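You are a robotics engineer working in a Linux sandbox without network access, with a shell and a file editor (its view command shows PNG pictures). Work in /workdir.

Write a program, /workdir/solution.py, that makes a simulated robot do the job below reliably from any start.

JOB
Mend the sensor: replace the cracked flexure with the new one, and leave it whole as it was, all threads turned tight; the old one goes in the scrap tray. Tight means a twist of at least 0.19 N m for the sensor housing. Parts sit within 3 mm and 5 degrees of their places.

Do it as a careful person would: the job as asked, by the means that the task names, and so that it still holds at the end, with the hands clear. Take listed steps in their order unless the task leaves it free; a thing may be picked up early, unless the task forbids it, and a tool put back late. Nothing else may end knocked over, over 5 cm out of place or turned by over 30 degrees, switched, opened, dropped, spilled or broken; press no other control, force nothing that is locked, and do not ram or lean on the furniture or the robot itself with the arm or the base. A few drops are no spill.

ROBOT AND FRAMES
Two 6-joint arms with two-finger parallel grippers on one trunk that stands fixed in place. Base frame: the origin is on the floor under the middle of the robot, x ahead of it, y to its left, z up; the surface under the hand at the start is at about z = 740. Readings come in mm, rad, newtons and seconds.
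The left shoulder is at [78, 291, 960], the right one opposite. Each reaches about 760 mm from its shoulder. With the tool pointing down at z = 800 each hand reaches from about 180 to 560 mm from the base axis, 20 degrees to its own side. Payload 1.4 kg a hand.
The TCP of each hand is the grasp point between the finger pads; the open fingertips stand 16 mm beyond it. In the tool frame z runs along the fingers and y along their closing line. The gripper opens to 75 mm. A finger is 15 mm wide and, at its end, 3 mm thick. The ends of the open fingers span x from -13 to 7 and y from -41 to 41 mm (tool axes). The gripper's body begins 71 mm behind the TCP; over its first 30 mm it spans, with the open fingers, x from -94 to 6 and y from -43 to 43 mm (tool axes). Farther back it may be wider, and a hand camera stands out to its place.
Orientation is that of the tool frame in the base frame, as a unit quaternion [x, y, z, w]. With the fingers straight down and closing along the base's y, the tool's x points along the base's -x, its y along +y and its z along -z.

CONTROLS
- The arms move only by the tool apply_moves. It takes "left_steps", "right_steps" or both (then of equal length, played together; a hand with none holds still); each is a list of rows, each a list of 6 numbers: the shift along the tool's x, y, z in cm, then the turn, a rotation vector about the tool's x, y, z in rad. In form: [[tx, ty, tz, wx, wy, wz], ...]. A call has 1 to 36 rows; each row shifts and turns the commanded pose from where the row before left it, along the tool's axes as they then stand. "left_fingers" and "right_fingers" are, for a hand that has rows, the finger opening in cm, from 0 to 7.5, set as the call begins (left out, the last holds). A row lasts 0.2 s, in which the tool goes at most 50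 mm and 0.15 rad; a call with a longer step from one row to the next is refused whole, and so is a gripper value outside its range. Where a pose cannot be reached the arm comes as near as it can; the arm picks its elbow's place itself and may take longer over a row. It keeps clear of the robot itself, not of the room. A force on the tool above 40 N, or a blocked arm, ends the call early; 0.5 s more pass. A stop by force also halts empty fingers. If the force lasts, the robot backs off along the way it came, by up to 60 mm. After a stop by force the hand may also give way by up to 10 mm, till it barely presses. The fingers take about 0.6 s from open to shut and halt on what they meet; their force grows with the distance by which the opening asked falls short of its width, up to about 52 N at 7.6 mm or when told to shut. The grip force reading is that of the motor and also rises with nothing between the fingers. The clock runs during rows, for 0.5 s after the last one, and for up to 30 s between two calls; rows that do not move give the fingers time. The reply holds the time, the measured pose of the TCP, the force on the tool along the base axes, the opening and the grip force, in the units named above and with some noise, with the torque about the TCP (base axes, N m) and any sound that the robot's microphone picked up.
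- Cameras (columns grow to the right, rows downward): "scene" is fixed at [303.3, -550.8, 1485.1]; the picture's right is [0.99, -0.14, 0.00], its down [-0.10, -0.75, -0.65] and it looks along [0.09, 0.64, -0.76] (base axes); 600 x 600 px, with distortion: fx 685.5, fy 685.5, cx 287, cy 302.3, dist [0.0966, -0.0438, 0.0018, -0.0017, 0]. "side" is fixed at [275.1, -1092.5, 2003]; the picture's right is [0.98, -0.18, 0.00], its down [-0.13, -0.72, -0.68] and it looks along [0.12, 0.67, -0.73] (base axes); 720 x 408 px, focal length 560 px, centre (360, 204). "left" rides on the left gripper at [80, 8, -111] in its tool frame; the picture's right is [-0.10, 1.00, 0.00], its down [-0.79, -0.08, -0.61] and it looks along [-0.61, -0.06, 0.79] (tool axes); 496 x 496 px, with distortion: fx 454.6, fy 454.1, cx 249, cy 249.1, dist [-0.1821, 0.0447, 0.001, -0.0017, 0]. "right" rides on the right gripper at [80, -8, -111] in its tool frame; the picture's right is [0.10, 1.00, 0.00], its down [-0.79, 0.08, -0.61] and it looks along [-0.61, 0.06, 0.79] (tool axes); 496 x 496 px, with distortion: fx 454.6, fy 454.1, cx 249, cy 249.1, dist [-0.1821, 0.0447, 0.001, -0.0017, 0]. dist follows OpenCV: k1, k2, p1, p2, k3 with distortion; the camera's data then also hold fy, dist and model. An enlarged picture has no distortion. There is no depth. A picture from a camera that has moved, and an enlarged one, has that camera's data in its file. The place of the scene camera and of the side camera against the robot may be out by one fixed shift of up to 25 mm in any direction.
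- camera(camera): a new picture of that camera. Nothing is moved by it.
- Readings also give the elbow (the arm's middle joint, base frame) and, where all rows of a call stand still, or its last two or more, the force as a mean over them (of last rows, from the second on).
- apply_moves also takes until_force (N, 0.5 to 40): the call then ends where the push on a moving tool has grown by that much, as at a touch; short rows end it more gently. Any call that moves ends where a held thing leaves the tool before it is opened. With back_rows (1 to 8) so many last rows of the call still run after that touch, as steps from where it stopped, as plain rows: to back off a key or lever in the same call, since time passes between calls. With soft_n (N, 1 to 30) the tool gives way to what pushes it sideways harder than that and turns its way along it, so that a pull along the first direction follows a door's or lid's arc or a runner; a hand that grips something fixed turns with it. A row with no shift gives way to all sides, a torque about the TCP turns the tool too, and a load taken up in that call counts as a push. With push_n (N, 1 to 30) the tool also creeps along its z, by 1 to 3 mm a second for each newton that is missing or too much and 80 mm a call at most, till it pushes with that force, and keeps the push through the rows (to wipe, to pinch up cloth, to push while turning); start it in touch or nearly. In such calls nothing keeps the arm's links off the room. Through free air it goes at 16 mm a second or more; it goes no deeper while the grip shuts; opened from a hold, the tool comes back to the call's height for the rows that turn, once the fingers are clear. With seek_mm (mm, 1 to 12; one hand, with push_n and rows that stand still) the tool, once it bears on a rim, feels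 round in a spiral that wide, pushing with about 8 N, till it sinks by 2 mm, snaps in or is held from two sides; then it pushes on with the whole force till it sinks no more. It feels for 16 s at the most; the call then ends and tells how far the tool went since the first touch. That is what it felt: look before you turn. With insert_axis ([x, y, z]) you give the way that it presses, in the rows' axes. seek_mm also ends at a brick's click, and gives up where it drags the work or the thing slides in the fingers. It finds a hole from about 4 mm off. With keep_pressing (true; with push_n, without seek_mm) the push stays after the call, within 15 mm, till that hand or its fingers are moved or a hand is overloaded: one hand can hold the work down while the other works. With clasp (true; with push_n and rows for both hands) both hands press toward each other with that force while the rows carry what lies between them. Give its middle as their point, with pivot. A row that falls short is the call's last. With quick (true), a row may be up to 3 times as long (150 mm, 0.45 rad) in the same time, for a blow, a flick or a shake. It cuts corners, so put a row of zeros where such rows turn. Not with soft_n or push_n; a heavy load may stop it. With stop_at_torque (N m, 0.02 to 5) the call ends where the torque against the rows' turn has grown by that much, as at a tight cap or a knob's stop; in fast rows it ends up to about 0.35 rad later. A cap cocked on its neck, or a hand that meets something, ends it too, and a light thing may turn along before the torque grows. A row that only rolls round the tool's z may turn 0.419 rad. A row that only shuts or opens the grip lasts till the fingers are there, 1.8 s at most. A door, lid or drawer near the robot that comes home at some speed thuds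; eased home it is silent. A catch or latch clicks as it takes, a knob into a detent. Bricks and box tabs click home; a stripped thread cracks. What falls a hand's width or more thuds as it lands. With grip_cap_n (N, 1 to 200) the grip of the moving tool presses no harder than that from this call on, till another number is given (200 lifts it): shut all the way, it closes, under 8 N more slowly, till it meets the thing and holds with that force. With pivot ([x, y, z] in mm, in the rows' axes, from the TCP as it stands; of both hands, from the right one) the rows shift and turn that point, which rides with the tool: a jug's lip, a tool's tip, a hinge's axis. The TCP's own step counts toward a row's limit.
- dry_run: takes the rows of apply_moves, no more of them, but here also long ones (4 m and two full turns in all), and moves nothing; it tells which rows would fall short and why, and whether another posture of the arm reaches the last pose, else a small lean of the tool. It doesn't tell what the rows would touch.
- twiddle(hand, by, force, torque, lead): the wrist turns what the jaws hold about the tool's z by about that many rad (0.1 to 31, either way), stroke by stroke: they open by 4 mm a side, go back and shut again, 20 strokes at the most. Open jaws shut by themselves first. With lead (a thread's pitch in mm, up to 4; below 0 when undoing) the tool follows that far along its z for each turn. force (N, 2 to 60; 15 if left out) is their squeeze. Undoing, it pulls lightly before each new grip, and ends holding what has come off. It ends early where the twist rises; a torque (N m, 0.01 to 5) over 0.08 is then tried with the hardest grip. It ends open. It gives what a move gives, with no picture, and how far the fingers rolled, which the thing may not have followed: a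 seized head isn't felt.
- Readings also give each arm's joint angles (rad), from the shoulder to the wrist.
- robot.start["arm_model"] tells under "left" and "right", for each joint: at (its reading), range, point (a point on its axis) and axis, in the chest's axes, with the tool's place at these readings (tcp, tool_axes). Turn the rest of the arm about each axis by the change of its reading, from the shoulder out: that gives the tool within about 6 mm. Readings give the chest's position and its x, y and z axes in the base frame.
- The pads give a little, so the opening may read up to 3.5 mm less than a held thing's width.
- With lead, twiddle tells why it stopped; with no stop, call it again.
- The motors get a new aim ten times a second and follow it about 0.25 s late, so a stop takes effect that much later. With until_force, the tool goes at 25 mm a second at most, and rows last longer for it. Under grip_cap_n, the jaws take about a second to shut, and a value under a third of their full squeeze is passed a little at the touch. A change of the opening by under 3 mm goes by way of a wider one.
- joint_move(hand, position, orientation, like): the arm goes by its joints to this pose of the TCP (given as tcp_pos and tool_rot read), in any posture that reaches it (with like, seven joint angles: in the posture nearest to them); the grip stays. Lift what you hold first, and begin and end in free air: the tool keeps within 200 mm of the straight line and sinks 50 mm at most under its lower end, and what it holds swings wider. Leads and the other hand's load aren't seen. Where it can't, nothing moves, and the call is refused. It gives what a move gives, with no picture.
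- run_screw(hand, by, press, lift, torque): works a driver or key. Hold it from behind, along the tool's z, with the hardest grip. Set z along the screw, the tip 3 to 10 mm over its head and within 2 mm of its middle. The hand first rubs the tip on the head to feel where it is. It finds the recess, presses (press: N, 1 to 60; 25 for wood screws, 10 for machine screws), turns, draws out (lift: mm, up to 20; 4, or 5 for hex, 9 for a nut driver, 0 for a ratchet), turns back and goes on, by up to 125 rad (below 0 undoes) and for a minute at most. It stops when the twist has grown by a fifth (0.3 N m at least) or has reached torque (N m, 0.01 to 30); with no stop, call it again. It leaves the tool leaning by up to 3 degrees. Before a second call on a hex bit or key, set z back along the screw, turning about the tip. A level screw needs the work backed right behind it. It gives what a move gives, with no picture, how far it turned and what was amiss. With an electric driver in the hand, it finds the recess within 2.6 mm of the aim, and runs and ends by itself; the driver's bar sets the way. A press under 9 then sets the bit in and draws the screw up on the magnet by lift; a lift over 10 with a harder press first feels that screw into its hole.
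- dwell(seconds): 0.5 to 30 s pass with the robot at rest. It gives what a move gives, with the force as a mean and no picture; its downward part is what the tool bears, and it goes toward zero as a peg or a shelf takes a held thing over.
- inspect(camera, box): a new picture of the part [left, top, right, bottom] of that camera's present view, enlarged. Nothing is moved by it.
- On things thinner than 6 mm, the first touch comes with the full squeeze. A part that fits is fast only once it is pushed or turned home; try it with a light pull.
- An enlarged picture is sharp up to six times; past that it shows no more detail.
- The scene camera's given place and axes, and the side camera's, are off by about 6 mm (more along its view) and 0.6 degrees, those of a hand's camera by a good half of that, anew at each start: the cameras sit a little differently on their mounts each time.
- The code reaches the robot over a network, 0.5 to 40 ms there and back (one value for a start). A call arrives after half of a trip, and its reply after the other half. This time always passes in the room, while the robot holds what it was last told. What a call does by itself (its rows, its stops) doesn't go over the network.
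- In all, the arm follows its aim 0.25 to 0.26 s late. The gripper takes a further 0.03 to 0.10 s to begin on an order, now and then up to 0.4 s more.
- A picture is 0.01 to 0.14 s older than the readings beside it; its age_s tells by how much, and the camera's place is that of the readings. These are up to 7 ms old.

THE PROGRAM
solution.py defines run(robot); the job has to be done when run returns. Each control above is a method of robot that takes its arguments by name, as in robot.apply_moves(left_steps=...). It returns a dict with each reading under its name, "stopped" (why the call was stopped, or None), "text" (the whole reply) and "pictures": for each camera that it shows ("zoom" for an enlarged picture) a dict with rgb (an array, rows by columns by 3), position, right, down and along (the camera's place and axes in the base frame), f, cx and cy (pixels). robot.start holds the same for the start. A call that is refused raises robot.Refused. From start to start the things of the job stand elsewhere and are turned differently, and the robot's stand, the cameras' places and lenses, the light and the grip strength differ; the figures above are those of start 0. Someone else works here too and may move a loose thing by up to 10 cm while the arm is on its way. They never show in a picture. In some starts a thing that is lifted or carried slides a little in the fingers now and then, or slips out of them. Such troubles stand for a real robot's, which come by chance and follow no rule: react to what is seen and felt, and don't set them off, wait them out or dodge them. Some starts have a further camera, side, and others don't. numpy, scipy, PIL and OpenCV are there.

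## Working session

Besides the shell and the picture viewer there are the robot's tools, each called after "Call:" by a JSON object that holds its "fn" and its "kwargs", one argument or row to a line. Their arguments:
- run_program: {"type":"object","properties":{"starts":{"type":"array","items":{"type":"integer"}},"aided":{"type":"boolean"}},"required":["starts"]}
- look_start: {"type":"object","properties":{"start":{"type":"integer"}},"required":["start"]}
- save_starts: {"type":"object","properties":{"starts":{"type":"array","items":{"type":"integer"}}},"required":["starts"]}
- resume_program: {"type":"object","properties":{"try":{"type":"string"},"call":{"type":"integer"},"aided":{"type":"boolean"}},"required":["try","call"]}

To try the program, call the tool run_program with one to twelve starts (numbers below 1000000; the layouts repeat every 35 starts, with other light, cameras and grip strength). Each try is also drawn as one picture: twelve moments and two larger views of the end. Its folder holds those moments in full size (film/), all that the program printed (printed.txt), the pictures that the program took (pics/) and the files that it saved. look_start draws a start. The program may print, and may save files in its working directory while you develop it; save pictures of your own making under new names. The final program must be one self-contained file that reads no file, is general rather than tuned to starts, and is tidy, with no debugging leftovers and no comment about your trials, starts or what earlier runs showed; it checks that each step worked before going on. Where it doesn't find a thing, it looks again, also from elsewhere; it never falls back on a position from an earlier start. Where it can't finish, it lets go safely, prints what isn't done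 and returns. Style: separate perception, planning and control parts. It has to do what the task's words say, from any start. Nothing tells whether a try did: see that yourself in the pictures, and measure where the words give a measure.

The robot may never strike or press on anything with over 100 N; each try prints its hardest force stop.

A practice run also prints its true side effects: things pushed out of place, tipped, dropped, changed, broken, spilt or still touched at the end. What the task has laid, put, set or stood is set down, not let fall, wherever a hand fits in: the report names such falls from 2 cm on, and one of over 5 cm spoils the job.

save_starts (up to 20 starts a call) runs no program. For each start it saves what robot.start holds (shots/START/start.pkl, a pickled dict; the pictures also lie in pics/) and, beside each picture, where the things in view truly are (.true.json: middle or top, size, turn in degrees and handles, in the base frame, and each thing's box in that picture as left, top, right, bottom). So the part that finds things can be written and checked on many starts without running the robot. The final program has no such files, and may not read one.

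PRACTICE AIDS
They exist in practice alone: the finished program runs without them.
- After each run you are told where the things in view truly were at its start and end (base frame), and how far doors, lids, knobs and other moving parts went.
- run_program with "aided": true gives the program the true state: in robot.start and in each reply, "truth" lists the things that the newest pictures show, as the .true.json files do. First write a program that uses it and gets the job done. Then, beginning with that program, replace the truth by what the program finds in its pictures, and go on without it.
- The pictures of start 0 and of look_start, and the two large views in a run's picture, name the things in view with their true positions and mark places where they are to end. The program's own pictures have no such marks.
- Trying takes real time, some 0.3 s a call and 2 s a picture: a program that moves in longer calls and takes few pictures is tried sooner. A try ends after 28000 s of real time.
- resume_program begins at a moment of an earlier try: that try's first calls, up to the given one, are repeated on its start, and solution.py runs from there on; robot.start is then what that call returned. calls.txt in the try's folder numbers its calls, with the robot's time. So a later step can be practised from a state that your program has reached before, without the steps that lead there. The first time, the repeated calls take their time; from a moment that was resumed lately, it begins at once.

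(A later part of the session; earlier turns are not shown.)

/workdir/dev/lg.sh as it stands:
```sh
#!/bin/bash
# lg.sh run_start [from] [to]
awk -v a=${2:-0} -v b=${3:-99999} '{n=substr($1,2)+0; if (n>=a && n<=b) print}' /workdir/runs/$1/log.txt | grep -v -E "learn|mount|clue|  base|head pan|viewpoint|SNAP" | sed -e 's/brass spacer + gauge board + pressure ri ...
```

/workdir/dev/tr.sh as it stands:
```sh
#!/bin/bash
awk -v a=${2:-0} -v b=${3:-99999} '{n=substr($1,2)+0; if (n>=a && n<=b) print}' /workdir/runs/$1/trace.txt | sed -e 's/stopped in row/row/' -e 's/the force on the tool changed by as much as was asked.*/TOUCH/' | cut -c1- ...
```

Call:
{"fn": "run_program", "kwargs": {
  "starts": [112,113,114,115,116,117,118,119,120,121,122,123]
}}

```text
start 112: the program ran to its end; ended at 560 s after 299 calls; force stops 0; side effects: none; picture: runs/037_start112/film.png
truly, at the start (base frame, mm): new flexure middle [284.0, 65.0, 746.0], turned -90.0 degrees; stylus middle [375.0, 90.0, 821.0], turned -90.0 degrees; sensor housing middle [375.0, 90.0, 793.0], turned -90.0 degrees; scrap tray top [467.0, 288.0, 744.0], turned -109.0 degrees; long lens middle [465.0, -310.0, 774.0], turned -90.0 degrees; lens cap middle [385.0, -312.0, 752.0], turned -90.0 degrees; ring light middle [380.0, -232.0, 752.0], turned -90.0 degrees; spacer middle [310.0, -315.0, 761.0], turned -90.0 degrees; camera middle [465.0, -232.0, 766.0], turned -90.0 degrees; grey projector board middle [340.0, -270.0, 748.0], turned -90.0 degrees; diffuser ring middle [292.0, -232.0, 751.0], turned -90.0 degrees; knurled nut middle [255.0, -315.0, 754.0], turned -90.0 degrees; marker ball middle [200.0, -290.0, 761.0], turned -90.0 degrees; pattern projector middle [210.0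, -225.0, 771.0], turned -90.0 degrees; face plate middle [470.0, -520.0, 760.0], turned -90.0 degrees; camera head base middle [325.0, -520.0, 772.0], turned -90.0 degrees
truly, at the end (base frame, mm): new flexure middle [375.0, 90.0, 778.0], turned -90.0 degrees; stylus middle [376.0, 90.0, 821.0], turned -60.0 degrees; sensor housing middle [375.0, 90.0, 793.0], turned -35.0 degrees; cracked flexure middle [465.0, 290.0, 750.0], turned -38.0 degrees; scrap tray top [467.0, 288.0, 744.0], turned -109.0 degrees; spacer middle [310.0, -315.0, 761.0], turned -90.0 degrees; long lens middle [465.0, -310.0, 774.0], turned -90.0 degrees; lens cap middle [385.0, -312.0, 752.0], turned -90.0 degrees; knurled nut middle [255.0, -315.0, 754.0], turned -90.0 degrees; diffuser ring middle [292.0, -232.0, 751.0], turned -90.0 degrees; ring light middle [380.0, -232.0, 752.0], turned -90.0 degrees; grey projector board middle [340.0, -270.0, 748.0], turned -90.0 degrees; marker ball middle [200.0, -290.0, 761.0], turned -90.0 degrees; pattern projector middle [210.0, -225.0, 771.0], turned -90.0 degrees; camera middle [465.0, -232.0, 766.0], turned -90.0 degrees; scrap tray middle [467.0, 288.0, 752.0], turned -109.0 degrees
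Trying again: the new flexure lies otherwise than was thought.
Trying again: the new flexure lies otherwise than was thought.
The sensor is mended and the cracked flexure lies in the scrap tray.

start 113: the program ran to its end; ended at 575 s after 329 calls; force stops 0; side effects: none; picture: runs/037_start113/film.png
truly, at the start (base frame, mm): new flexure middle [363.0, -24.0, 746.0], turned -13.0 degrees; stylus middle [475.0, -10.0, 821.0], turned -90.0 degrees; sensor housing middle [475.0, -10.0, 793.0], turned -90.0 degrees; scrap tray top [527.0, 148.0, 744.0], turned -91.0 degrees; green spares board middle [435.0, -175.0, 758.0], turned -90.0 degrees; pattern projector middle [310.0, -325.0, 771.0], turned -90.0 degrees; scrap tray middle [527.0, 148.0, 752.0], turned -91.0 degrees; diffuser ring middle [392.0, -332.0, 751.0], turned -90.0 degrees; marker ball middle [300.0, -390.0, 761.0], turned -90.0 degrees; ring light middle [480.0, -332.0, 752.0], turned -90.0 degrees; knurled nut middle [355.0, -415.0, 754.0], turned -90.0 degrees; grey projector board middle [440.0, -370.0, 748.0], turned -90.0 degrees
truly, at the end (base frame, mm): new flexure middle [475.0, -9.0, 778.0], turned -90.0 degrees; gauge board middle [475.0, -10.0, 800.0], turned -90.0 degrees; pressure ring middle [475.0, -10.0, 811.0], turned -90.0 degrees; stylus middle [475.0, -9.0, 821.0], turned -50.0 degrees; sensor housing middle [475.0, -10.0, 793.0], turned -90.0 degrees; cracked flexure middle [528.0, 150.0, 750.0], turned -52.0 degrees; scrap tray top [524.0, 152.0, 744.0], turned -91.0 degrees; pattern projector middle [310.0, -325.0, 771.0], turned -90.0 degrees; marker ball middle [300.0, -390.0, 761.0], turned -90.0 degrees; diffuser ring middle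 [392.0, -332.0, 751.0], turned -90.0 degrees; knurled nut middle [355.0, -415.0, 754.0], turned -90.0 degrees; spacer middle [410.0, -415.0, 761.0], turned -90.0 degrees; grey projector board middle [440.0, -370.0, 748.0], turned -90.0 degrees; ring light middle [480.0, -332.0, 752.0], turned -90.0 degrees; green spares board middle [435.0, -175.0, 758.0], turned -90.0 degrees; lens cap middle [485.0, -412.0, 752.0], turned -90.0 degrees
The sensor is mended and the cracked flexure lies in the scrap tray.

start 114: the program ran to its end; ended at 531 s after 288 calls; force stops 0; side effects: none; picture: runs/037_start114/film.png
truly, at the start (base frame, mm): new flexure middle [462.0, 20.0, 746.0], turned 109.0 degrees; stylus middle [375.0, 90.0, 821.0], turned -90.0 degrees; sensor housing middle [375.0, 90.0, 793.0], turned -90.0 degrees; scrap tray top [376.0, 309.0, 744.0], turned -83.0 degrees; long lens middle [465.0, -310.0, 774.0], turned -90.0 degrees; lens cap middle [385.0, -312.0, 752.0], turned -90.0 degrees; ring light middle [380.0, -232.0, 752.0], turned -90.0 degrees; spacer middle [310.0, -315.0, 761.0], turned -90.0 degrees; grey projector board middle [340.0, -270.0, 748.0], turned -90.0 degrees; camera middle [465.0, -232.0, 766.0], turned -90.0 degrees; diffuser ring middle [292.0, -232.0, 751.0], turned -90.0 degrees; knurled nut middle [255.0, -315.0, 754.0], turned -90.0 degrees; marker ball middle [200.0, -290.0, 761.0], turned -90.0 degrees; pattern projector middle [210.0, -225.0, 771.0], turned -90.0 degrees; face plate middle [470.0, -520.0, 760.0], turned -90.0 degrees; camera head base middle [325.0, -520.0, 772.0], turned -90.0 degrees
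truly, at the end (base frame, mm): new flexure middle [375.0, 90.0, 778.0], turned 90.0 degrees; stylus middle [376.0, 90.0, 821.0], turned -150.0 degrees; sensor housing middle [375.0, 90.0, 793.0], turned -71.0 degrees; cracked flexure middle [378.0, 309.0, 750.0], turned -12.0 degrees; scrap tray top [376.0, 309.0, 744.0], turned -83.0 degrees; spacer middle [310.0, -315.0, 761.0], turned -90.0 degrees; knurled nut middle [255.0, -315.0, 754.0], turned -90.0 degrees; lens cap middle [385.0, -312.0, 752.0], turned -90.0 degrees; long lens middle [465.0, -310.0, 774.0], turned -90.0 degrees; marker ball middle [200.0, -290.0, 761.0], turned -90.0 degrees; diffuser ring middle [292.0, -232.0, 751.0], turned -90.0 degrees; grey projector board middle [340.0, -270.0, 748.0], turned -90.0 degrees; pattern projector middle [210.0, -225.0, 771.0], turned -90.0 degrees; scrap tray middle [376.0, 309.0, 752.0], turned -83.0 degrees; ring light middle [380.0, -232.0, 752.0], turned -90.0 degrees; camera middle [465.0, -232.0, 766.0], turned -90.0 degrees
The sensor is mended and the cracked flexure lies in the scrap tray.

start 115: the program ran to its end; ended at 529 s after 278 calls; force stops 0; side effects: none; picture: runs/037_start115/film.png
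truly, at the start (base frame, mm): new flexure middle [468.0, -64.0, 746.0], turned -106.0 degrees; stylus middle [375.0, 40.0, 821.0], turned -90.0 degrees; sensor housing middle [375.0, 40.0, 793.0], turned -90.0 degrees; scrap tray top [393.0, 193.0, 744.0], turned -112.0 degrees; ring light middle [380.0, -282.0, 752.0], turned -90.0 degrees; camera middle [465.0, -282.0, 766.0], turned -90.0 degrees; long lens middle [465.0, -360.0, 774.0], turned -90.0 degrees; lens cap middle [385.0, -362.0, 752.0], turned -90.0 degrees; grey projector board middle [340.0, -320.0, 748.0], turned -90.0 degrees; spacer middle [310.0, -365.0, 761.0], turned -90.0 degrees; diffuser ring middle [292.0, -282.0, 751.0], turned -90.0 degrees; knurled nut middle [255.0, -365.0, 754.0], turned -90.0 degrees; pattern projector middle [210.0, -275.0, 771.0], turned -90.0 degrees; green spares board middle [335.0, -125.0, 758.0], turned -90.0 degrees; marker ball middle [200.0, -340.0, 761.0], turned -90.0 degrees; scrap tray middle [393.0, 193.0, 752.0], turned -112.0 degrees
truly, at the end (base frame, mm): new flexure middle [375.0, 40.0, 778.0], turned -90.0 degrees; stylus middle [375.0, 39.0, 821.0], turned -122.0 degrees; sensor housing middle [375.0, 40.0, 793.0], turned -75.0 degrees; cracked flexure middle [397.0, 191.0, 750.0], turned -72.0 degrees; scrap tray top [393.0, 193.0, 744.0], turned -112.0 degrees; spacer middle [310.0, -365.0, 761.0], turned -90.0 degrees; diffuser ring middle [292.0, -282.0, 751.0], turned -90.0 degrees; ring light middle [380.0, -282.0, 752.0], turned -90.0 degrees; pattern projector middle [210.0, -275.0, 771.0], turned -90.0 degrees; lens cap middle [385.0, -362.0, 752.0], turned -90.0 degrees; grey projector board middle [340.0, -320.0, 748.0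], turned -90.0 degrees; knurled nut middle [255.0, -365.0, 754.0], turned -90.0 degrees; marker ball middle [200.0, -340.0, 761.0], turned -90.0 degrees; camera middle [465.0, -282.0, 766.0], turned -90.0 degrees; scrap tray middle [393.0, 193.0, 752.0], turned -112.0 degrees; green spares board middle [334.0, -125.0, 758.0], turned -90.0 degrees
The sensor is mended and the cracked flexure lies in the scrap tray.

start 116: the program ran to its end; ended at 523 s after 293 calls; force stops 0; side effects: none; picture: runs/037_start116/film.png
truly, at the start (base frame, mm): new flexure middle [372.0, -96.0, 752.0], turned -172.0 degrees; stylus middle [425.0, 90.0, 821.0], turned -90.0 degrees; sensor housing middle [425.0, 90.0, 793.0], turned -90.0 degrees; scrap tray top [546.0, 221.0, 744.0], turned -83.0 degrees; green spares board middle [379.0, -69.0, 758.0], turned -110.0 degrees; pattern projector middle [260.0, -225.0, 771.0], turned -90.0 degrees; diffuser ring middle [342.0, -232.0, 751.0], turned -90.0 degrees; marker ball middle [250.0, -290.0, 761.0], turned -90.0 degrees; ring light middle [430.0, -232.0, 752.0], turned -90.0 degrees; knurled nut middle [305.0, -315.0, 754.0], turned -90.0 degrees; grey projector board middle [390.0, -270.0, 748.0], turned -90.0 degrees; spacer middle [360.0, -315.0, 761.0], turned -90.0 degrees; scrap tray middle [546.0, 221.0, 752.0], turned -83.0 degrees; camera middle [515.0, -232.0, 766.0], turned -90.0 degrees; lens cap middle [435.0, -312.0, 752.0], turned -90.0 degrees; long lens middle [515.0, -310.0, 774.0], turned -90.0 degrees
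truly, at the end (base frame, mm): new flexure middle [425.0, 90.0, 778.0], turned 90.0 degrees; stylus middle [425.0, 90.0, 821.0], turned -119.0 degrees; sensor housing middle [425.0, 90.0, 793.0], turned 3.0 degrees; cracked flexure middle [548.0, 222.0, 750.0], turned -124.0 degrees; scrap tray top [546.0, 221.0, 744.0], turned -83.0 degrees; spacer middle [360.0, -315.0, 761.0], turned -90.0 degrees; knurled nut middle [305.0, -315.0, 754.0], turned -90.0 degrees; marker ball middle [250.0, -290.0, 761.0], turned -90.0 degrees; pattern projector middle [260.0, -225.0, 771.0], turned -90.0 degrees; diffuser ring middle [342.0, -232.0, 751.0], turned -90.0 degrees; lens cap middle [435.0, -312.0, 752.0], turned -90.0 degrees; grey projector board middle [390.0, -270.0, 748.0], turned -90.0 degrees; ring light middle [430.0, -232.0, 752.0], turned -90.0 degrees; long lens middle [515.0, -310.0, 774.0], turned -90.0 degrees; camera middle [515.0, -232.0, 766.0], turned -90.0 degrees; camera head base middle [375.0, -520.0, 772.0], turned -90.0 degrees
The sensor is mended and the cracked flexure lies in the scrap tray.

start 117: the program ran to its end; ended at 635 s after 360 calls; force stops 0; side effects: none; picture: runs/037_start117/film.png
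truly, at the start (base frame, mm): new flexure middle [385.0, -99.0, 746.0], turned 54.0 degrees; stylus middle [475.0, -10.0, 821.0], turned -90.0 degrees; sensor housing middle [475.0, -10.0, 793.0], turned -90.0 degrees; scrap tray top [481.0, 206.0, 744.0], turned -100.0 degrees; green spares board middle [435.0, -175.0, 758.0], turned -90.0 degrees; pattern projector middle [310.0, -325.0, 771.0], turned -90.0 degrees; diffuser ring middle [392.0, -332.0, 751.0], turned -90.0 degrees; scrap tray middle [481.0, 206.0, 752.0], turned -100.0 degrees; ring light middle [480.0, -332.0, 752.0], turned -90.0 degrees; grey projector board middle [440.0, -370.0, 748.0], turned -90.0 degrees; camera middle [565.0, -332.0, 766.0], turned -90.0 degrees
truly, at the end (base frame, mm): new flexure middle [475.0, -10.0, 778.0], turned 90.0 degrees; gauge board middle [475.0, -10.0, 800.0], turned -91.0 degrees; pressure ring middle [475.0, -10.0, 811.0], turned -91.0 degrees; stylus middle [476.0, -9.0, 821.0], turned -58.0 degrees; sensor housing middle [475.0, -10.0, 793.0], turned -73.0 degrees; cracked flexure middle [481.0, 211.0, 750.0], turned -60.0 degrees; scrap tray top [479.0, 212.0, 744.0], turned -100.0 degrees; pattern projector middle [310.0, -325.0, 771.0], turned -90.0 degrees; grey projector board middle [440.0, -370.0, 748.0], turned -90.0 degrees; green spares board middle [435.0, -175.0, 758.0], turned -90.0 degrees; scrap tray middle [479.0, 212.0, 752.0], turned -100.0 degrees; camera middle [565.0, -332.0, 766.0], turned -90.0 degrees; long lens middle [565.0, -410.0, 774.0], turned -90.0 degrees
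Trying again: the left hand was stopped: stopped in row 11 (left hand): the held thing left the tool; the commanded pose is now the measured one.
The sensor is mended and the cracked flexure lies in the scrap tray.

start 118: the program ran to its end; ended at 552 s after 301 calls; force stops 0; side effects: none; picture: runs/037_start118/film.png
truly, at the start (base frame, mm): new flexure middle [258.0, 212.0, 746.0], turned -89.0 degrees; stylus middle [425.0, 140.0, 821.0], turned -90.0 degrees; sensor housing middle [425.0, 140.0, 793.0], turned -90.0 degrees; scrap tray top [448.0, 307.0, 744.0], turned -107.0 degrees; spacer middle [360.0, -265.0, 761.0], turned -90.0 degrees; lens cap middle [435.0, -262.0, 752.0], turned -90.0 degrees; grey projector board middle [390.0, -220.0, 748.0], turned -90.0 degrees; knurled nut middle [305.0, -265.0, 754.0], turned -90.0 degrees; long lens middle [515.0, -260.0, 774.0], turned -90.0 degrees; ring light middle [430.0, -182.0, 752.0], turned -90.0 degrees; diffuser ring middle [342.0, -182.0, 751.0], turned -90.0 degrees; marker ball middle [250.0, -240.0, 761.0], turned -90.0 degrees; camera middle [515.0, -182.0, 766.0], turned -90.0 degrees; camera head base middle [375.0, -470.0, 772.0], turned -90.0 degrees; pattern projector middle [260.0, -175.0, 771.0], turned -90.0 degrees; face plate middle [520.0, -470.0, 760.0], turned -90.0 degrees
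truly, at the end (base frame, mm): new flexure middle [425.0, 140.0, 778.0], turned -90.0 degrees; stylus middle [425.0, 139.0, 822.0], turned -70.0 degrees; sensor housing middle [425.0, 140.0, 793.0], turned 81.0 degrees; cracked flexure middle [449.0, 305.0, 750.0], turned -99.0 degrees; scrap tray top [448.0, 307.0, 744.0], turned -107.0 degrees; spacer middle [360.0, -265.0, 761.0], turned -90.0 degrees; knurled nut middle [305.0, -265.0, 754.0], turned -90.0 degrees; marker ball middle [250.0, -240.0, 761.0], turned -90.0 degrees; pattern projector middle [260.0, -175.0, 771.0], turned -90.0 degrees; lens cap middle [435.0, -262.0, 752.0], turned -90.0 degrees; diffuser ring middle [342.0, -182.0, 751.0], turned -90.0 degrees; scrap tray middle [448.0, 307.0, 752.0], turned -107.0 degrees; grey projector board middle [390.0, -220.0, 748.0], turned -90.0 degrees; long lens middle [515.0, -260.0, 774.0], turned -90.0 degrees; ring light middle [430.0, -182.0, 752.0], turned -90.0 degrees; camera head base middle [375.0, -470.0, 772.0], turned -90.0 degrees
Trying again: the left hand was stopped: stopped in row 14 (left hand): the held thing left the tool; the commanded pose is now the measured one.
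The sensor is mended and the cracked flexure lies in the scrap tray.

start 119: the program ran to its end; ended at 520 s after 283 calls; force stops 0; side effects: none; picture: runs/037_start119/film.png
truly, at the start (base frame, mm): new flexure middle [309.0, 96.0, 746.0], turned 116.0 degrees; stylus middle [425.0, 90.0, 821.0], turned -90.0 degrees; sensor housing middle [425.0, 90.0, 793.0], turned -90.0 degrees; scrap tray top [436.0, 244.0, 744.0], turned -101.0 degrees; spacer middle [360.0, -315.0, 761.0], turned -90.0 degrees; lens cap middle [435.0, -312.0, 752.0], turned -90.0 degrees; grey projector board middle [390.0, -270.0, 748.0], turned -90.0 degrees; ring light middle [430.0, -232.0, 752.0], turned -90.0 degrees; long lens middle [515.0, -310.0, 774.0], turned -90.0 degrees; diffuser ring middle [342.0, -232.0, 751.0], turned -90.0 degrees; knurled nut middle [305.0, -315.0, 754.0], turned -90.0 degrees; camera middle [515.0, -232.0, 766.0], turned -90.0 degrees; marker ball middle [250.0, -290.0, 761.0], turned -90.0 degrees; pattern projector middle [260.0, -225.0, 771.0], turned -90.0 degrees; camera head base middle [375.0, -520.0, 772.0], turned -90.0 degrees; green spares board middle [385.0, -75.0, 758.0], turned -90.0 degrees
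truly, at the end (base frame, mm): new flexure middle [425.0, 90.0, 778.0], turned 91.0 degrees; stylus middle [426.0, 90.0, 821.0], turned -91.0 degrees; sensor housing middle [425.0, 90.0, 793.0], turned 32.0 degrees; cracked flexure middle [434.0, 242.0, 750.0], turned -21.0 degrees; scrap tray top [432.0, 242.0, 744.0], turned -101.0 degrees; spacer middle [360.0, -315.0, 761.0], turned -90.0 degrees; knurled nut middle [305.0, -315.0, 754.0], turned -90.0 degrees; marker ball middle [250.0, -290.0, 761.0], turned -90.0 degrees; pattern projector middle [260.0, -225.0, 771.0], turned -90.0 degrees; diffuser ring middle [342.0, -232.0, 751.0], turned -90.0 degrees; lens cap middle [435.0, -312.0, 752.0], turned -90.0 degrees; grey projector board middle [390.0, -270.0, 748.0], turned -90.0 degrees; ring light middle [430.0, -232.0, 752.0], turned -90.0 degrees; scrap tray middle [432.0, 242.0, 752.0], turned -101.0 degrees; long lens middle [515.0, -310.0, 774.0], turned -90.0 degrees; camera middle [515.0, -232.0, 766.0], turned -90.0 degrees
The sensor is mended and the cracked flexure lies in the scrap tray.

start 120: the program ran to its end; ended at 565 s after 322 calls; force stops 0; side effects: none; picture: runs/037_start120/film.png
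truly, at the start (base frame, mm): new flexure middle [222.0, -146.0, 752.0], turned 166.0 degrees; stylus middle [375.0, -10.0, 821.0], turned -90.0 degrees; sensor housing middle [375.0, -10.0, 793.0], turned -90.0 degrees; scrap tray top [392.0, 191.0, 744.0], turned -116.0 degrees; green spares board middle [252.0, -181.0, 758.0], turned -76.0 degrees; scrap tray middle [392.0, 191.0, 752.0], turned -116.0 degrees; pattern projector middle [210.0, -325.0, 771.0], turned -90.0 degrees; diffuser ring middle [292.0, -332.0, 751.0], turned -90.0 degrees; ring light middle [380.0, -332.0, 752.0], turned -90.0 degrees; marker ball middle [200.0, -390.0, 761.0], turned -90.0 degrees; grey projector board middle [340.0, -370.0, 748.0], turned -90.0 degrees; camera middle [465.0, -332.0, 766.0], turned -90.0 degrees; knurled nut middle [255.0, -415.0, 754.0], turned -90.0 degrees; spacer middle [310.0, -415.0, 761.0], turned -90.0 degrees; force sensor leaflet middle [661.0, 99.0, 873.0], turned -99.0 degrees; lens cap middle [385.0, -412.0, 752.0], turned -90.0 degrees
truly, at the end (base frame, mm): new flexure middle [375.0, -10.0, 778.0], turned 89.0 degrees; stylus middle [375.0, -11.0, 821.0], turned -89.0 degrees; sensor housing middle [375.0, -10.0, 793.0], turned 124.0 degrees; cracked flexure middle [393.0, 190.0, 750.0], turned -86.0 degrees; scrap tray top [392.0, 191.0, 744.0], turned -116.0 degrees; ring light middle [380.0, -332.0, 752.0], turned -90.0 degrees; diffuser ring middle [292.0, -332.0, 751.0], turned -90.0 degrees; pattern projector middle [210.0, -325.0, 771.0], turned -90.0 degrees; spacer middle [310.0, -415.0, 761.0], turned -90.0 degrees; grey projector board middle [340.0, -370.0, 748.0], turned -90.0 degrees; camera middle [465.0, -332.0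, 766.0], turned -90.0 degrees; long lens middle [465.0, -410.0, 774.0], turned -90.0 degrees; lens cap middle [385.0, -412.0, 752.0], turned -90.0 degrees; knurled nut middle [255.0, -415.0, 754.0], turned -90.0 degrees; marker ball middle [200.0, -390.0, 761.0], turned -90.0 degrees; scrap tray middle [392.0, 191.0, 752.0], turned -116.0 degrees
The sensor is mended and the cracked flexure lies in the scrap tray.

start 121: the program ran to its end; ended at 558 s after 300 calls; force stops 0; side effects: none; picture: runs/037_start121/film.png
truly, at the start (base frame, mm): new flexure middle [254.0, -233.0, 752.0], turned -147.0 degrees; stylus middle [425.0, -10.0, 821.0], turned -90.0 degrees; sensor housing middle [425.0, -10.0, 793.0], turned -90.0 degrees; scrap tray top [484.0, 169.0, 744.0], turned -92.0 degrees; green spares board middle [303.0, -181.0, 758.0], turned -83.0 degrees; pattern projector middle [260.0, -325.0, 771.0], turned -90.0 degrees; scrap tray middle [484.0, 169.0, 752.0], turned -92.0 degrees; diffuser ring middle [342.0, -332.0, 751.0], turned -90.0 degrees; marker ball middle [250.0, -390.0, 761.0], turned -90.0 degrees; ring light middle [430.0, -332.0, 752.0], turned -90.0 degrees; grey projector board middle [390.0, -370.0, 748.0], turned -90.0 degrees; knurled nut middle [305.0, -415.0, 754.0], turned -90.0 degrees; spacer middle [360.0, -415.0, 761.0], turned -90.0 degrees; camera middle [515.0, -332.0, 766.0], turned -90.0 degrees
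truly, at the end (base frame, mm): new flexure middle [425.0, -10.0, 778.0], turned -90.0 degrees; stylus middle [426.0, -10.0, 821.0], turned -43.0 degrees; sensor housing middle [425.0, -10.0, 793.0], turned 33.0 degrees; cracked flexure middle [488.0, 169.0, 750.0], turned -52.0 degrees; scrap tray top [484.0, 169.0, 744.0], turned -92.0 degrees; pattern projector middle [260.0, -325.0, 771.0], turned -90.0 degrees; diffuser ring middle [342.0, -332.0, 751.0], turned -90.0 degrees; marker ball middle [250.0, -390.0, 761.0], turned -90.0 degrees; spacer middle [360.0, -415.0, 761.0], turned -90.0 degrees; knurled nut middle [305.0, -415.0, 754.0], turned -90.0 degrees; ring light middle [430.0, -332.0, 752.0], turned -90.0 degrees; grey projector board middle [390.0, -370.0, 748.0], turned -90.0 degrees; green spares board middle [303.0, -181.0, 758.0], turned -83.0 degrees; lens cap middle [435.0, -412.0, 752.0], turned -90.0 degrees; camera middle [515.0, -332.0, 766.0], turned -90.0 degrees; long lens middle [515.0, -410.0, 774.0], turned -90.0 degrees
The sensor is mended and the cracked flexure lies in the scrap tray.

start 122: the program ran to its end; ended at 303 s after 163 calls; force stops 0; side effects: none; picture: runs/037_start122/film.png
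truly, at the start (base frame, mm): new flexure middle [433.0, -156.0, 751.0], turned -18.0 degrees; stylus middle [475.0, -10.0, 821.0], turned -90.0 degrees; sensor housing middle [475.0, -10.0, 793.0], turned -90.0 degrees; scrap tray top [516.0, 206.0, 744.0], turned -95.0 degrees; green spares board middle [406.0, -209.0, 758.0], turned -90.0 degrees; pattern projector middle [310.0, -325.0, 771.0], turned -90.0 degrees; diffuser ring middle [392.0, -332.0, 751.0], turned -90.0 degrees; marker ball middle [300.0, -390.0, 761.0], turned -90.0 degrees; scrap tray middle [516.0, 206.0, 752.0], turned -95.0 degrees; ring light middle [480.0, -332.0, 752.0], turned -90.0 degrees; knurled nut middle [355.0, -415.0, 754.0], turned -90.0 degrees; grey projector board middle [440.0, -370.0, 748.0], turned -90.0 degrees; spacer middle [410.0, -415.0, 761.0], turned -90.0 degrees; camera middle [565.0, -332.0, 766.0], turned -90.0 degrees; lens cap middle [485.0, -412.0, 752.0], turned -90.0 degrees; long lens middle [565.0, -410.0, 774.0], turned -90.0 degrees
truly, at the end (base frame, mm): new flexure middle [433.0, -156.0, 751.0], turned -18.0 degrees; brass spacer middle [543.0, -124.0, 757.0], turned -111.0 degrees; gauge board middle [543.0, -124.0, 768.0], turned -111.0 degrees; pressure ring middle [543.0, -124.0, 779.0], turned -111.0 degrees; stylus middle [452.0, -209.0, 791.0], turned -90.0 degrees; sensor housing middle [350.0, -9.0, 769.0], turned 68.0 degrees; cracked flexure middle [543.0, -124.0, 746.0], turned -111.0 degrees; green spares board middle [406.0, -209.0, 758.0], turned -90.0 degrees; camera middle [565.0, -332.0, 766.0], turned -90.0 degrees; ring light middle [480.0, -332.0, 752.0], turned -90.0 degrees; force sensor leaflet middle [761.0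, 5.0, 873.0], turned -86.0 degrees; diffuser ring middle [392.0, -332.0, 751.0], turned -90.0 degrees; grey projector board middle [440.0, -370.0, 748.0], turned -90.0 degrees; long lens middle [565.0, -410.0, 774.0], turned -90.0 degrees; lens cap middle [485.0, -412.0, 752.0], turned -90.0 degrees; pattern projector middle [310.0, -325.0, 771.0], turned -90.0 degrees
Trying again: the brass spacer + gauge board + pressure ring does not go down into its place.
Trying again: there is no room for the brass spacer + gauge board + pressure ring.
Trying again: there is no room for the brass spacer + gauge board + pressure ring.
Trying again: the right hand has no way to where it should go.
Trying again: the right hand has no way to where it should go.
Trying again: the right hand has no way to where it should go.
Trying again: the right hand has no way to where it should go.
Trying again: the right hand has no way to where it should go.
Trying again: the right hand has no way to where it should go.
Trying again: the right hand has no way to where it should go.
Trying again: the right hand has no way to where it should go.
Trying again: the right hand has no way to where it should go.
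Trying again: the right hand has no way to where it should go.
Given up: the right hand has no way to where it should go. Not done: the cracked flexure is still in the sensor.
The right hand stays where it is: the right hand has no way to where it should go.

start 123: the program ran to its end; ended at 991 s after 540 calls; force stops 0; side effects: none; picture: runs/037_start123/film.png
truly, at the start (base frame, mm): new flexure middle [243.0, -64.0, 746.0], turned -78.0 degrees; stylus middle [375.0, -10.0, 821.0], turned -90.0 degrees; sensor housing middle [375.0, -10.0, 793.0], turned -90.0 degrees; scrap tray top [416.0, 175.0, 744.0], turned -99.0 degrees; green spares board middle [335.0, -175.0, 758.0], turned -90.0 degrees; scrap tray middle [416.0, 175.0, 752.0], turned -99.0 degrees; pattern projector middle [210.0, -325.0, 771.0], turned -90.0 degrees; diffuser ring middle [292.0, -332.0, 751.0], turned -90.0 degrees; ring light middle [380.0, -332.0, 752.0], turned -90.0 degrees; marker ball middle [200.0, -390.0, 761.0], turned -90.0 degrees; grey projector board middle [340.0, -370.0, 748.0], turned -90.0 degrees; camera middle [465.0, -332.0, 766.0], turned -90.0 degrees; force sensor leaflet middle [638.0, 70.0, 873.0], turned -92.0 degrees; knurled nut middle [255.0, -415.0, 754.0], turned -90.0 degrees
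truly, at the end (base frame, mm): new flexure middle [375.0, -10.0, 778.0], turned -90.0 degrees; brass spacer middle [375.0, -10.0, 789.0], turned -89.0 degrees; gauge board middle [375.0, -10.0, 800.0], turned 89.0 degrees; pressure ring middle [375.0, -10.0, 811.0], turned 89.0 degrees; stylus middle [376.0, -10.0, 821.0], turned -110.0 degrees; sensor housing middle [375.0, -10.0, 793.0], turned -39.0 degrees; cracked flexure middle [416.0, 174.0, 750.0], turned -89.0 degrees; scrap tray top [416.0, 175.0, 744.0], turned -99.0 degrees; diffuser ring middle [292.0, -332.0, 751.0], turned -90.0 degrees; spacer middle [310.0, -415.0, 761.0], turned -90.0 degrees; pattern projector middle [210.0, -325.0, 771.0], turned -90.0 degrees; grey projector board middle [340.0, -370.0, 748.0], turned -90.0 degrees; knurled nut middle [255.0, -415.0, 754.0], turned -90.0 degrees; marker ball middle [200.0, -390.0, 761.0], turned -90.0 degrees; green spares board middle [335.0, -175.0, 758.0], turned -90.0 degrees; scrap tray middle [416.0, 175.0, 752.0], turned -99.0 degrees
Trying again: the brass spacer + gauge board + pressure ring is not seen in the fingers.
Trying again: the pressure ring does not go down into its place.
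Trying again: the pressure ring does not go down into its place.
Trying again: the pressure ring does not go down into its place.
Trying again: no hand can take the pressure ring.
Trying again: the pressure ring lies otherwise than was thought.
Trying again: the pressure ring lies otherwise than was thought.
Trying again: the pressure ring lies otherwise than was thought.
Trying again: the pressure ring is not where it was.
Trying again: the pressure ring lies otherwise than was thought.
Trying again: the right hand has no way to where it should go.
Trying again: the right hand has no way to where it should go.
The sensor is mended and the cracked flexure lies in the scrap tray.
```

```bash
cd /workdir; W=200 dev/lg.sh 037_start122 95 170 | cut -c1-200 | head -60; dev/tr.sh 037_start122 106 135 | cut -c1-190
```

```text
[96] stroke 13.51 -0.06 
[102] stroke 16.21 -0.11 
[108] stroke 18.91 -0.05 
[109] pull 3.59
[116] stroke 21.62 -0.08 
[117] pull 10.88
[119] hold housing 0.98 135 [-0.29 0.19 -0.59 -0.1 0.57 0.03]
[119] === STEP ['OLD', 'S', 'G', 'C'] [('NEW', ([ 445.3, -151.1, 744.6])), ('stylus', ([ 466. , -203.7, 746.7]))] [None, 'housing']
[119] site housing 100.00 None
[119] site housing 1.25 ('table', ([357.4 , -1.13, 740. ]), (0.0))
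[122] hold housing 0.94 130 [-0.13 0.02 0.14 0. -0.03 0. ]
[124] lowered 0.55 [-1.04 -0.91 0.55 0.35 -0.08 -0.2 ]
[127] observe housing 0.84 162 [ 1.23 -0.63 0.48 -0.01 0.04 0.02] 
[127] === STEP ['OLD', 'S', 'G', 'C'] [('NEW', ([ 445.3, -151.1, 744.6])), ('stylus', ([ 466. , -203.7, 746.7])), ('housing', ([357.7, -2.4, 741.1]))] [None, None]
[127] grasp STACK 100.00 None None
[127] grasp STACK 2.45 right 11.46
[135] at grasp [ 0. -0.12 -0.39 -0.4 0. 0.2 ]
[138] hold STACK 0.85 142 [-0.6 -0.24 -0.39 0.74 0.66 0.06]
[138] === STEP ['OLD'] [('NEW', ([ 445.3, -151.1, 744.6])), ('stylus', ([ 466. , -203.7, 746.7])), ('housing', ([357.7, -2.4, 741.1]))] [None, 'STACK']
[138] site STACK 100.00 None
[138] site STACK 1.61 ('table', ([357.4 , 98.87, 740. ]), (0.0))
[141] hold STACK 0.89 148 [-0.51 0.24 -0.63 -0.18 -1.13 -0.05]
[145] lowered 14.36 [-0.57 -1.32 14.36 0.03 0.06 -0.02]
[146] !!! TROUBLE the STACK does not go down into its place 
[149] hold STACK 0.89 146 [ 0.13 0.08 -0.95 -0.18 -0.71 -0.3 ]
[149] === STEP ['OLD'] [('NEW', ([ 445.3, -151.1, 744.6])), ('stylus', ([ 466. , -203.7, 746.7])), ('housing', ([357.7, -2.4, 741.1]))] [None, 'STACK']
[149] site STACK 100.00 None
[149] site STACK 100.00 None
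[149] !!! TROUBLE there is no room for the STACK 
[152] hold STACK 0.88 145 [ 0.14 0.02 -0.15 0.04 0.02 0.63]
[152] === STEP ['OLD'] [('NEW', ([ 445.3, -151.1, 744.6])), ('stylus', ([ 466. , -203.7, 746.7])), ('housing', ([357.7, -2.4, 741.1]))] [None, 'STACK']
[152] site STACK 100.00 None
[152] site STACK 100.00 None
[152] !!! TROUBLE there is no room for the STACK 
[154] site STACK 4.08 ('table', ([ 557.4 , -116.13, 740. ]), (5.934119456780721))
[160] lowered 15.24 [-2.78 -1.33 15.24 -1.09 1.39 -0.01]
[163] === STEP ['OLD'] [('NEW', ([ 445.3, -151.1, 744.6])), ('stylus', ([ 466. , -203.7, 746.7])), ('housing', ([357.7, -2.4, 741.1])), ('C', None), ('G', None), ('S', None)] [None, None]
[163] !!! TROUBLE the right hand has no way to where it should go 
[163] === STEP ['OLD'] [('NEW', ([ 445.3, -151.1, 744.6])), ('stylus', ([ 466. , -203.7, 746.7])), ('housing', ([357.7, -2.4, 741.1])), ('C', None), ('G', None), ('S', None)] [None, None]
[163] !!! TROUBLE the right hand has no way to where it should go 
[163] === STEP ['OLD'] [('NEW', ([ 445.3, -151.1, 744.6])), ('stylus', ([ 466. , -203.7, 746.7])), ('housing', ([357.7, -2.4, 741.1])), ('C', None), ('G', None), ('S', None)] [None, None]
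[163] !!! TROUBLE the right hand has no way to where it should go 
[163] === STEP ['OLD'] [('NEW', ([ 445.3, -151.1, 744.6])), ('stylus', ([ 466. , -203.7, 746.7])), ('housing', ([357.7, -2.4, 741.1])), ('C', None), ('G', None), ('S', None)] [None, None]
[163] !!! TROUBLE the right hand has no way to where it should go 
[163] === STEP ['OLD'] [('NEW', ([ 445.3, -151.1, 744.6])), ('stylus', ([ 466. , -203.7, 746.7])), ('housing', ([357.7, -2.4, 741.1])), ('C', None), ('G', None), ('S', None)] [None, None]
[163] !!! TROUBLE the right hand has no way to where it should go 
[163] === STEP ['OLD'] [('NEW', ([ 445.3, -151.1, 744.6])), ('stylus', ([ 466. , -203.7, 746.7])), ('housing', ([357.7, -2.4, 741.1])), ('C', None), ('G', None), ('S', None)] [None, None]
[163] !!! TROUBLE the right hand has no way to where it should go 
[163] === STEP ['OLD'] [('NEW', ([ 445.3, -151.1, 744.6])), ('stylus', ([ 466. , -203.7, 746.7])), ('housing', ([357.7, -2.4, 741.1])), ('C', None), ('G', None), ('S', None)] [None, None]
[163] !!! TROUBLE the right hand has no way to where it should go 
[163] === STEP ['OLD'] [('NEW', ([ 445.3, -151.1, 744.6])), ('stylus', ([ 466. , -203.7, 746.7])), ('housing', ([357.7, -2.4, 741.1])), ('C', None), ('G', None), ('S', None)] [None, None]
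[163] !!! TROUBLE the right hand has no way to where it should go 
[163] === STEP ['OLD'] [('NEW', ([ 445.3, -151.1, 744.6])), ('stylus', ([ 466. , -203.7, 746.7])), ('housing', ([357.7, -2.4, 741.1])), ('C', None), ('G', None), ('S', None)] [None, None]
[163] !!! TROUBLE the right hand has no way to where it should go 
[163] === STEP ['OLD'] [('NEW', ([ 445.3, -151.1, 744.6])), ('stylus', ([ 466. , -203.7, 746.7])), ('housing', ([357.7, -2.4, 741.1])), ('C', None), ('G', None), ('S', None)] [None, None]
[163] !!! TROUBLE the right hand has no way to where it should go 
[163] === STEP ['OLD'] [('NEW', ([ 445.3, -151.1, 744.6])), ('stylus', ([ 466. , -203.7, 746.7])), ('housing', ([357.7, -2.4, 741.1])), ('C', None), ('G', None), ('S', None)] [None, None]
[163] !!! TROUBLE the right hand has no way to where it should go 
[163] END
[106 208s] r n=2  p=[479.6   2.1 819.6] lag=[-0.5  2.  -0.5 -0.2  0.3 -0.2] yaw=-39 F=[-3.2, -4.4, -0.4] T=[0.0, -0.03, 0.0] gap=75.0  
[107 210s] r n=5 p_cap_n=28 fingers=0 p=[478.5   2.4 820.1] lag=[-1.6  2.3  0.  -0.2  0.2 -0. ] yaw=-39 F=[6.4, 4.4, 1.0] T=[-0.25, 0.36, -0.01] gap=57.3  
[108 215s] r n=22 _torque=0.3 p=[485.1  -5.8 820.9] lag=[ 0.7 -0.4 -0.6 -1.   0.2 -0.7] yaw=115 F=[-8.5, -5.0, -0.5] T=[-0.1, -0.05, -0.05] gap=57.5  
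[109 217s] r n=6 l_force=12 p=[484.7  -5.7 824.5] lag=[  0.3  -0.3 -10.   -0.9   0.3  -0.6] yaw=115 F=[5.2, 4.1, -0.3] T=[-0.05, 0.02, 0.02] gap=57.5 row 5 (right hand): TOUCH
[110 218s] r n=2  p=[485.   -5.2 822.4] lag=[ 0.7  0.2  3.4 -0.9  0.3 -0. ] yaw=115 F=[-5.7, -4.1, -0.8] T=[0.02, 0.03, -0.01] gap=57.5  
[111 220s] r n=3 fingers=7.5 p=[484.9  -5.3 822.7] lag=[ 0.6  0.1  3.7 -0.9  0.3 -0. ] yaw=115 F=[0.6, -0.3, 0.0] T=[0.0, 0.01, -0.01] gap=75.0  
[112 224s] r n=21  p=[480.4   5.7 822. ] lag=[ 1.8  3.9  3.1  0.3 -0.1  0.4] yaw=-39 F=[-7.9, -7.6, -0.2] T=[0.03, -0.02, 0.02] gap=75.0  
[113 225s] r n=2  p=[477.1   0.8 816.3] lag=[-0.1  2.9  0.4 -0.   0.2  0.3] yaw=-39 F=[4.1, 3.5, -0.6] T=[0.04, 0.02, 0.02] gap=75.0  
[114 226s] r n=2  p=[479.2   1.1 818.4] lag=[ 0.4  2.1 -0.1 -0.1  0.2  0.1] yaw=-39 F=[5.4, 4.6, -0.3] T=[-0.03, 0.01, 0.01] gap=75.0  
[115 228s] r n=5 p_cap_n=28 fingers=0 p=[479.7   1.4 819.6] lag=[ 0.9  2.4  1.1 -0.1  0.2  0.1] yaw=-39 F=[-4.6, -4.6, 0.5] T=[0.06, -0.04, -0.03] gap=57.5  
[116 233s] r n=22 _torque=0.3 p=[484.7  -4.  822.1] lag=[ 0.3  1.4 -0.  -0.9  0.3 -0.3] yaw=115 F=[8.0, 4.4, -3.0] T=[-0.06, 0.04, -0.08] gap=57.5  
[117 235s] r n=6 l_force=12 p=[485.1  -4.1 833. ] lag=[ 0.7  1.3 -2.1 -0.7 -0.  -0.2] yaw=115 F=[0.8, 1.4, -2.9] T=[-0.04, -0.07, -0.01] gap=57.5  
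[118 238s] r n=12 l_force=15 p=[485.7  -5.  888.4] lag=[ 1.2  0.4  2.8 -0.4 -0.5 -0.3] yaw=115 F=[-6.6, -4.5, -1.9] T=[-0.05, -0.07, -0.03] gap=57.5  
[121 244s] r n=21  p=[363.8  -8.4 817.9] lag=[ 1.6  3.2 -0.6 -0.4  0.2 -0. ] yaw=115 F=[3.2, 2.5, -1.1] T=[0.0, 0.0, 0.02] gap=57.5  
[123 245s] r n=4  p=[359.5  -5.8 805.7] lag=[ 1.2  3.3  3.9 -0.4  0.2 -0. ] yaw=115 F=[0.2, -1.1, 1.2] T=[-0.01, 0.02, 0.03] gap=57.5  
[124 247s] r n=9 l_force=8 p=[358.8  -6.9 790.3] lag=[ 0.5  2.3 12.6 -0.1  0.1 -0.2] yaw=115 F=[-3.1, -2.0, 0.9] T=[0.04, 0.02, 0.0] gap=57.5 row 7 (right hand): TOUCH
[125 248s] r n=3 fingers=7.5 p=[359.9  -6.9 790.9] lag=[ 1.6  2.3  0.7  0.1 -0.1 -0.3] yaw=115 F=[-2.4, -2.5, 0.4] T=[0.03, 0.01, 0.01] gap=74.5  
[126 250s] r n=4  p=[365.8 -23.  833.7] lag=[ 1.1  1.8  0.7 -0.3 -0.1 -0.4] yaw=115 F=[0.4, 1.4, -2.2] T=[0.0, -0.05, -0.01] gap=74.5  
[129 256s] r n=14 fingers=6.6 p=[480.  -12.8 875.4] lag=[ 3.1  4.5  1.1  0.1 -0.2  0.4] yaw=72 F=[-7.9, -6.1, -0.9] T=[0.07, -0.03, 0.05] gap=66.5  
[131 258s] r n=6 l_force=12 p=[479.2  -9.8 836.7] lag=[2.7 4.2 3.5 0.4 0.1 0.1] yaw=72 F=[0.0, -0.6, 1.5] T=[0.0, 0.04, 0.03] gap=66.5  
[133 260s] r n=7 l_force=12 p=[480.2  -4.6 807.7] lag=[1.4 3.8 1.8 0.3 0.3 0.2] yaw=72 F=[0.6, -0.4, 1.4] T=[0.01, 0.06, 0.03] gap=66.5  
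[135 262s] r n=2  p=[481.4  -4.3 805.4] lag=[ 1.4  3.7  1.5 -0.2  0.3  0.4] yaw=72 F=[-0.1, 0.6, 1.2] T=[0.02, 0.03, 0.0] gap=66.5  
```

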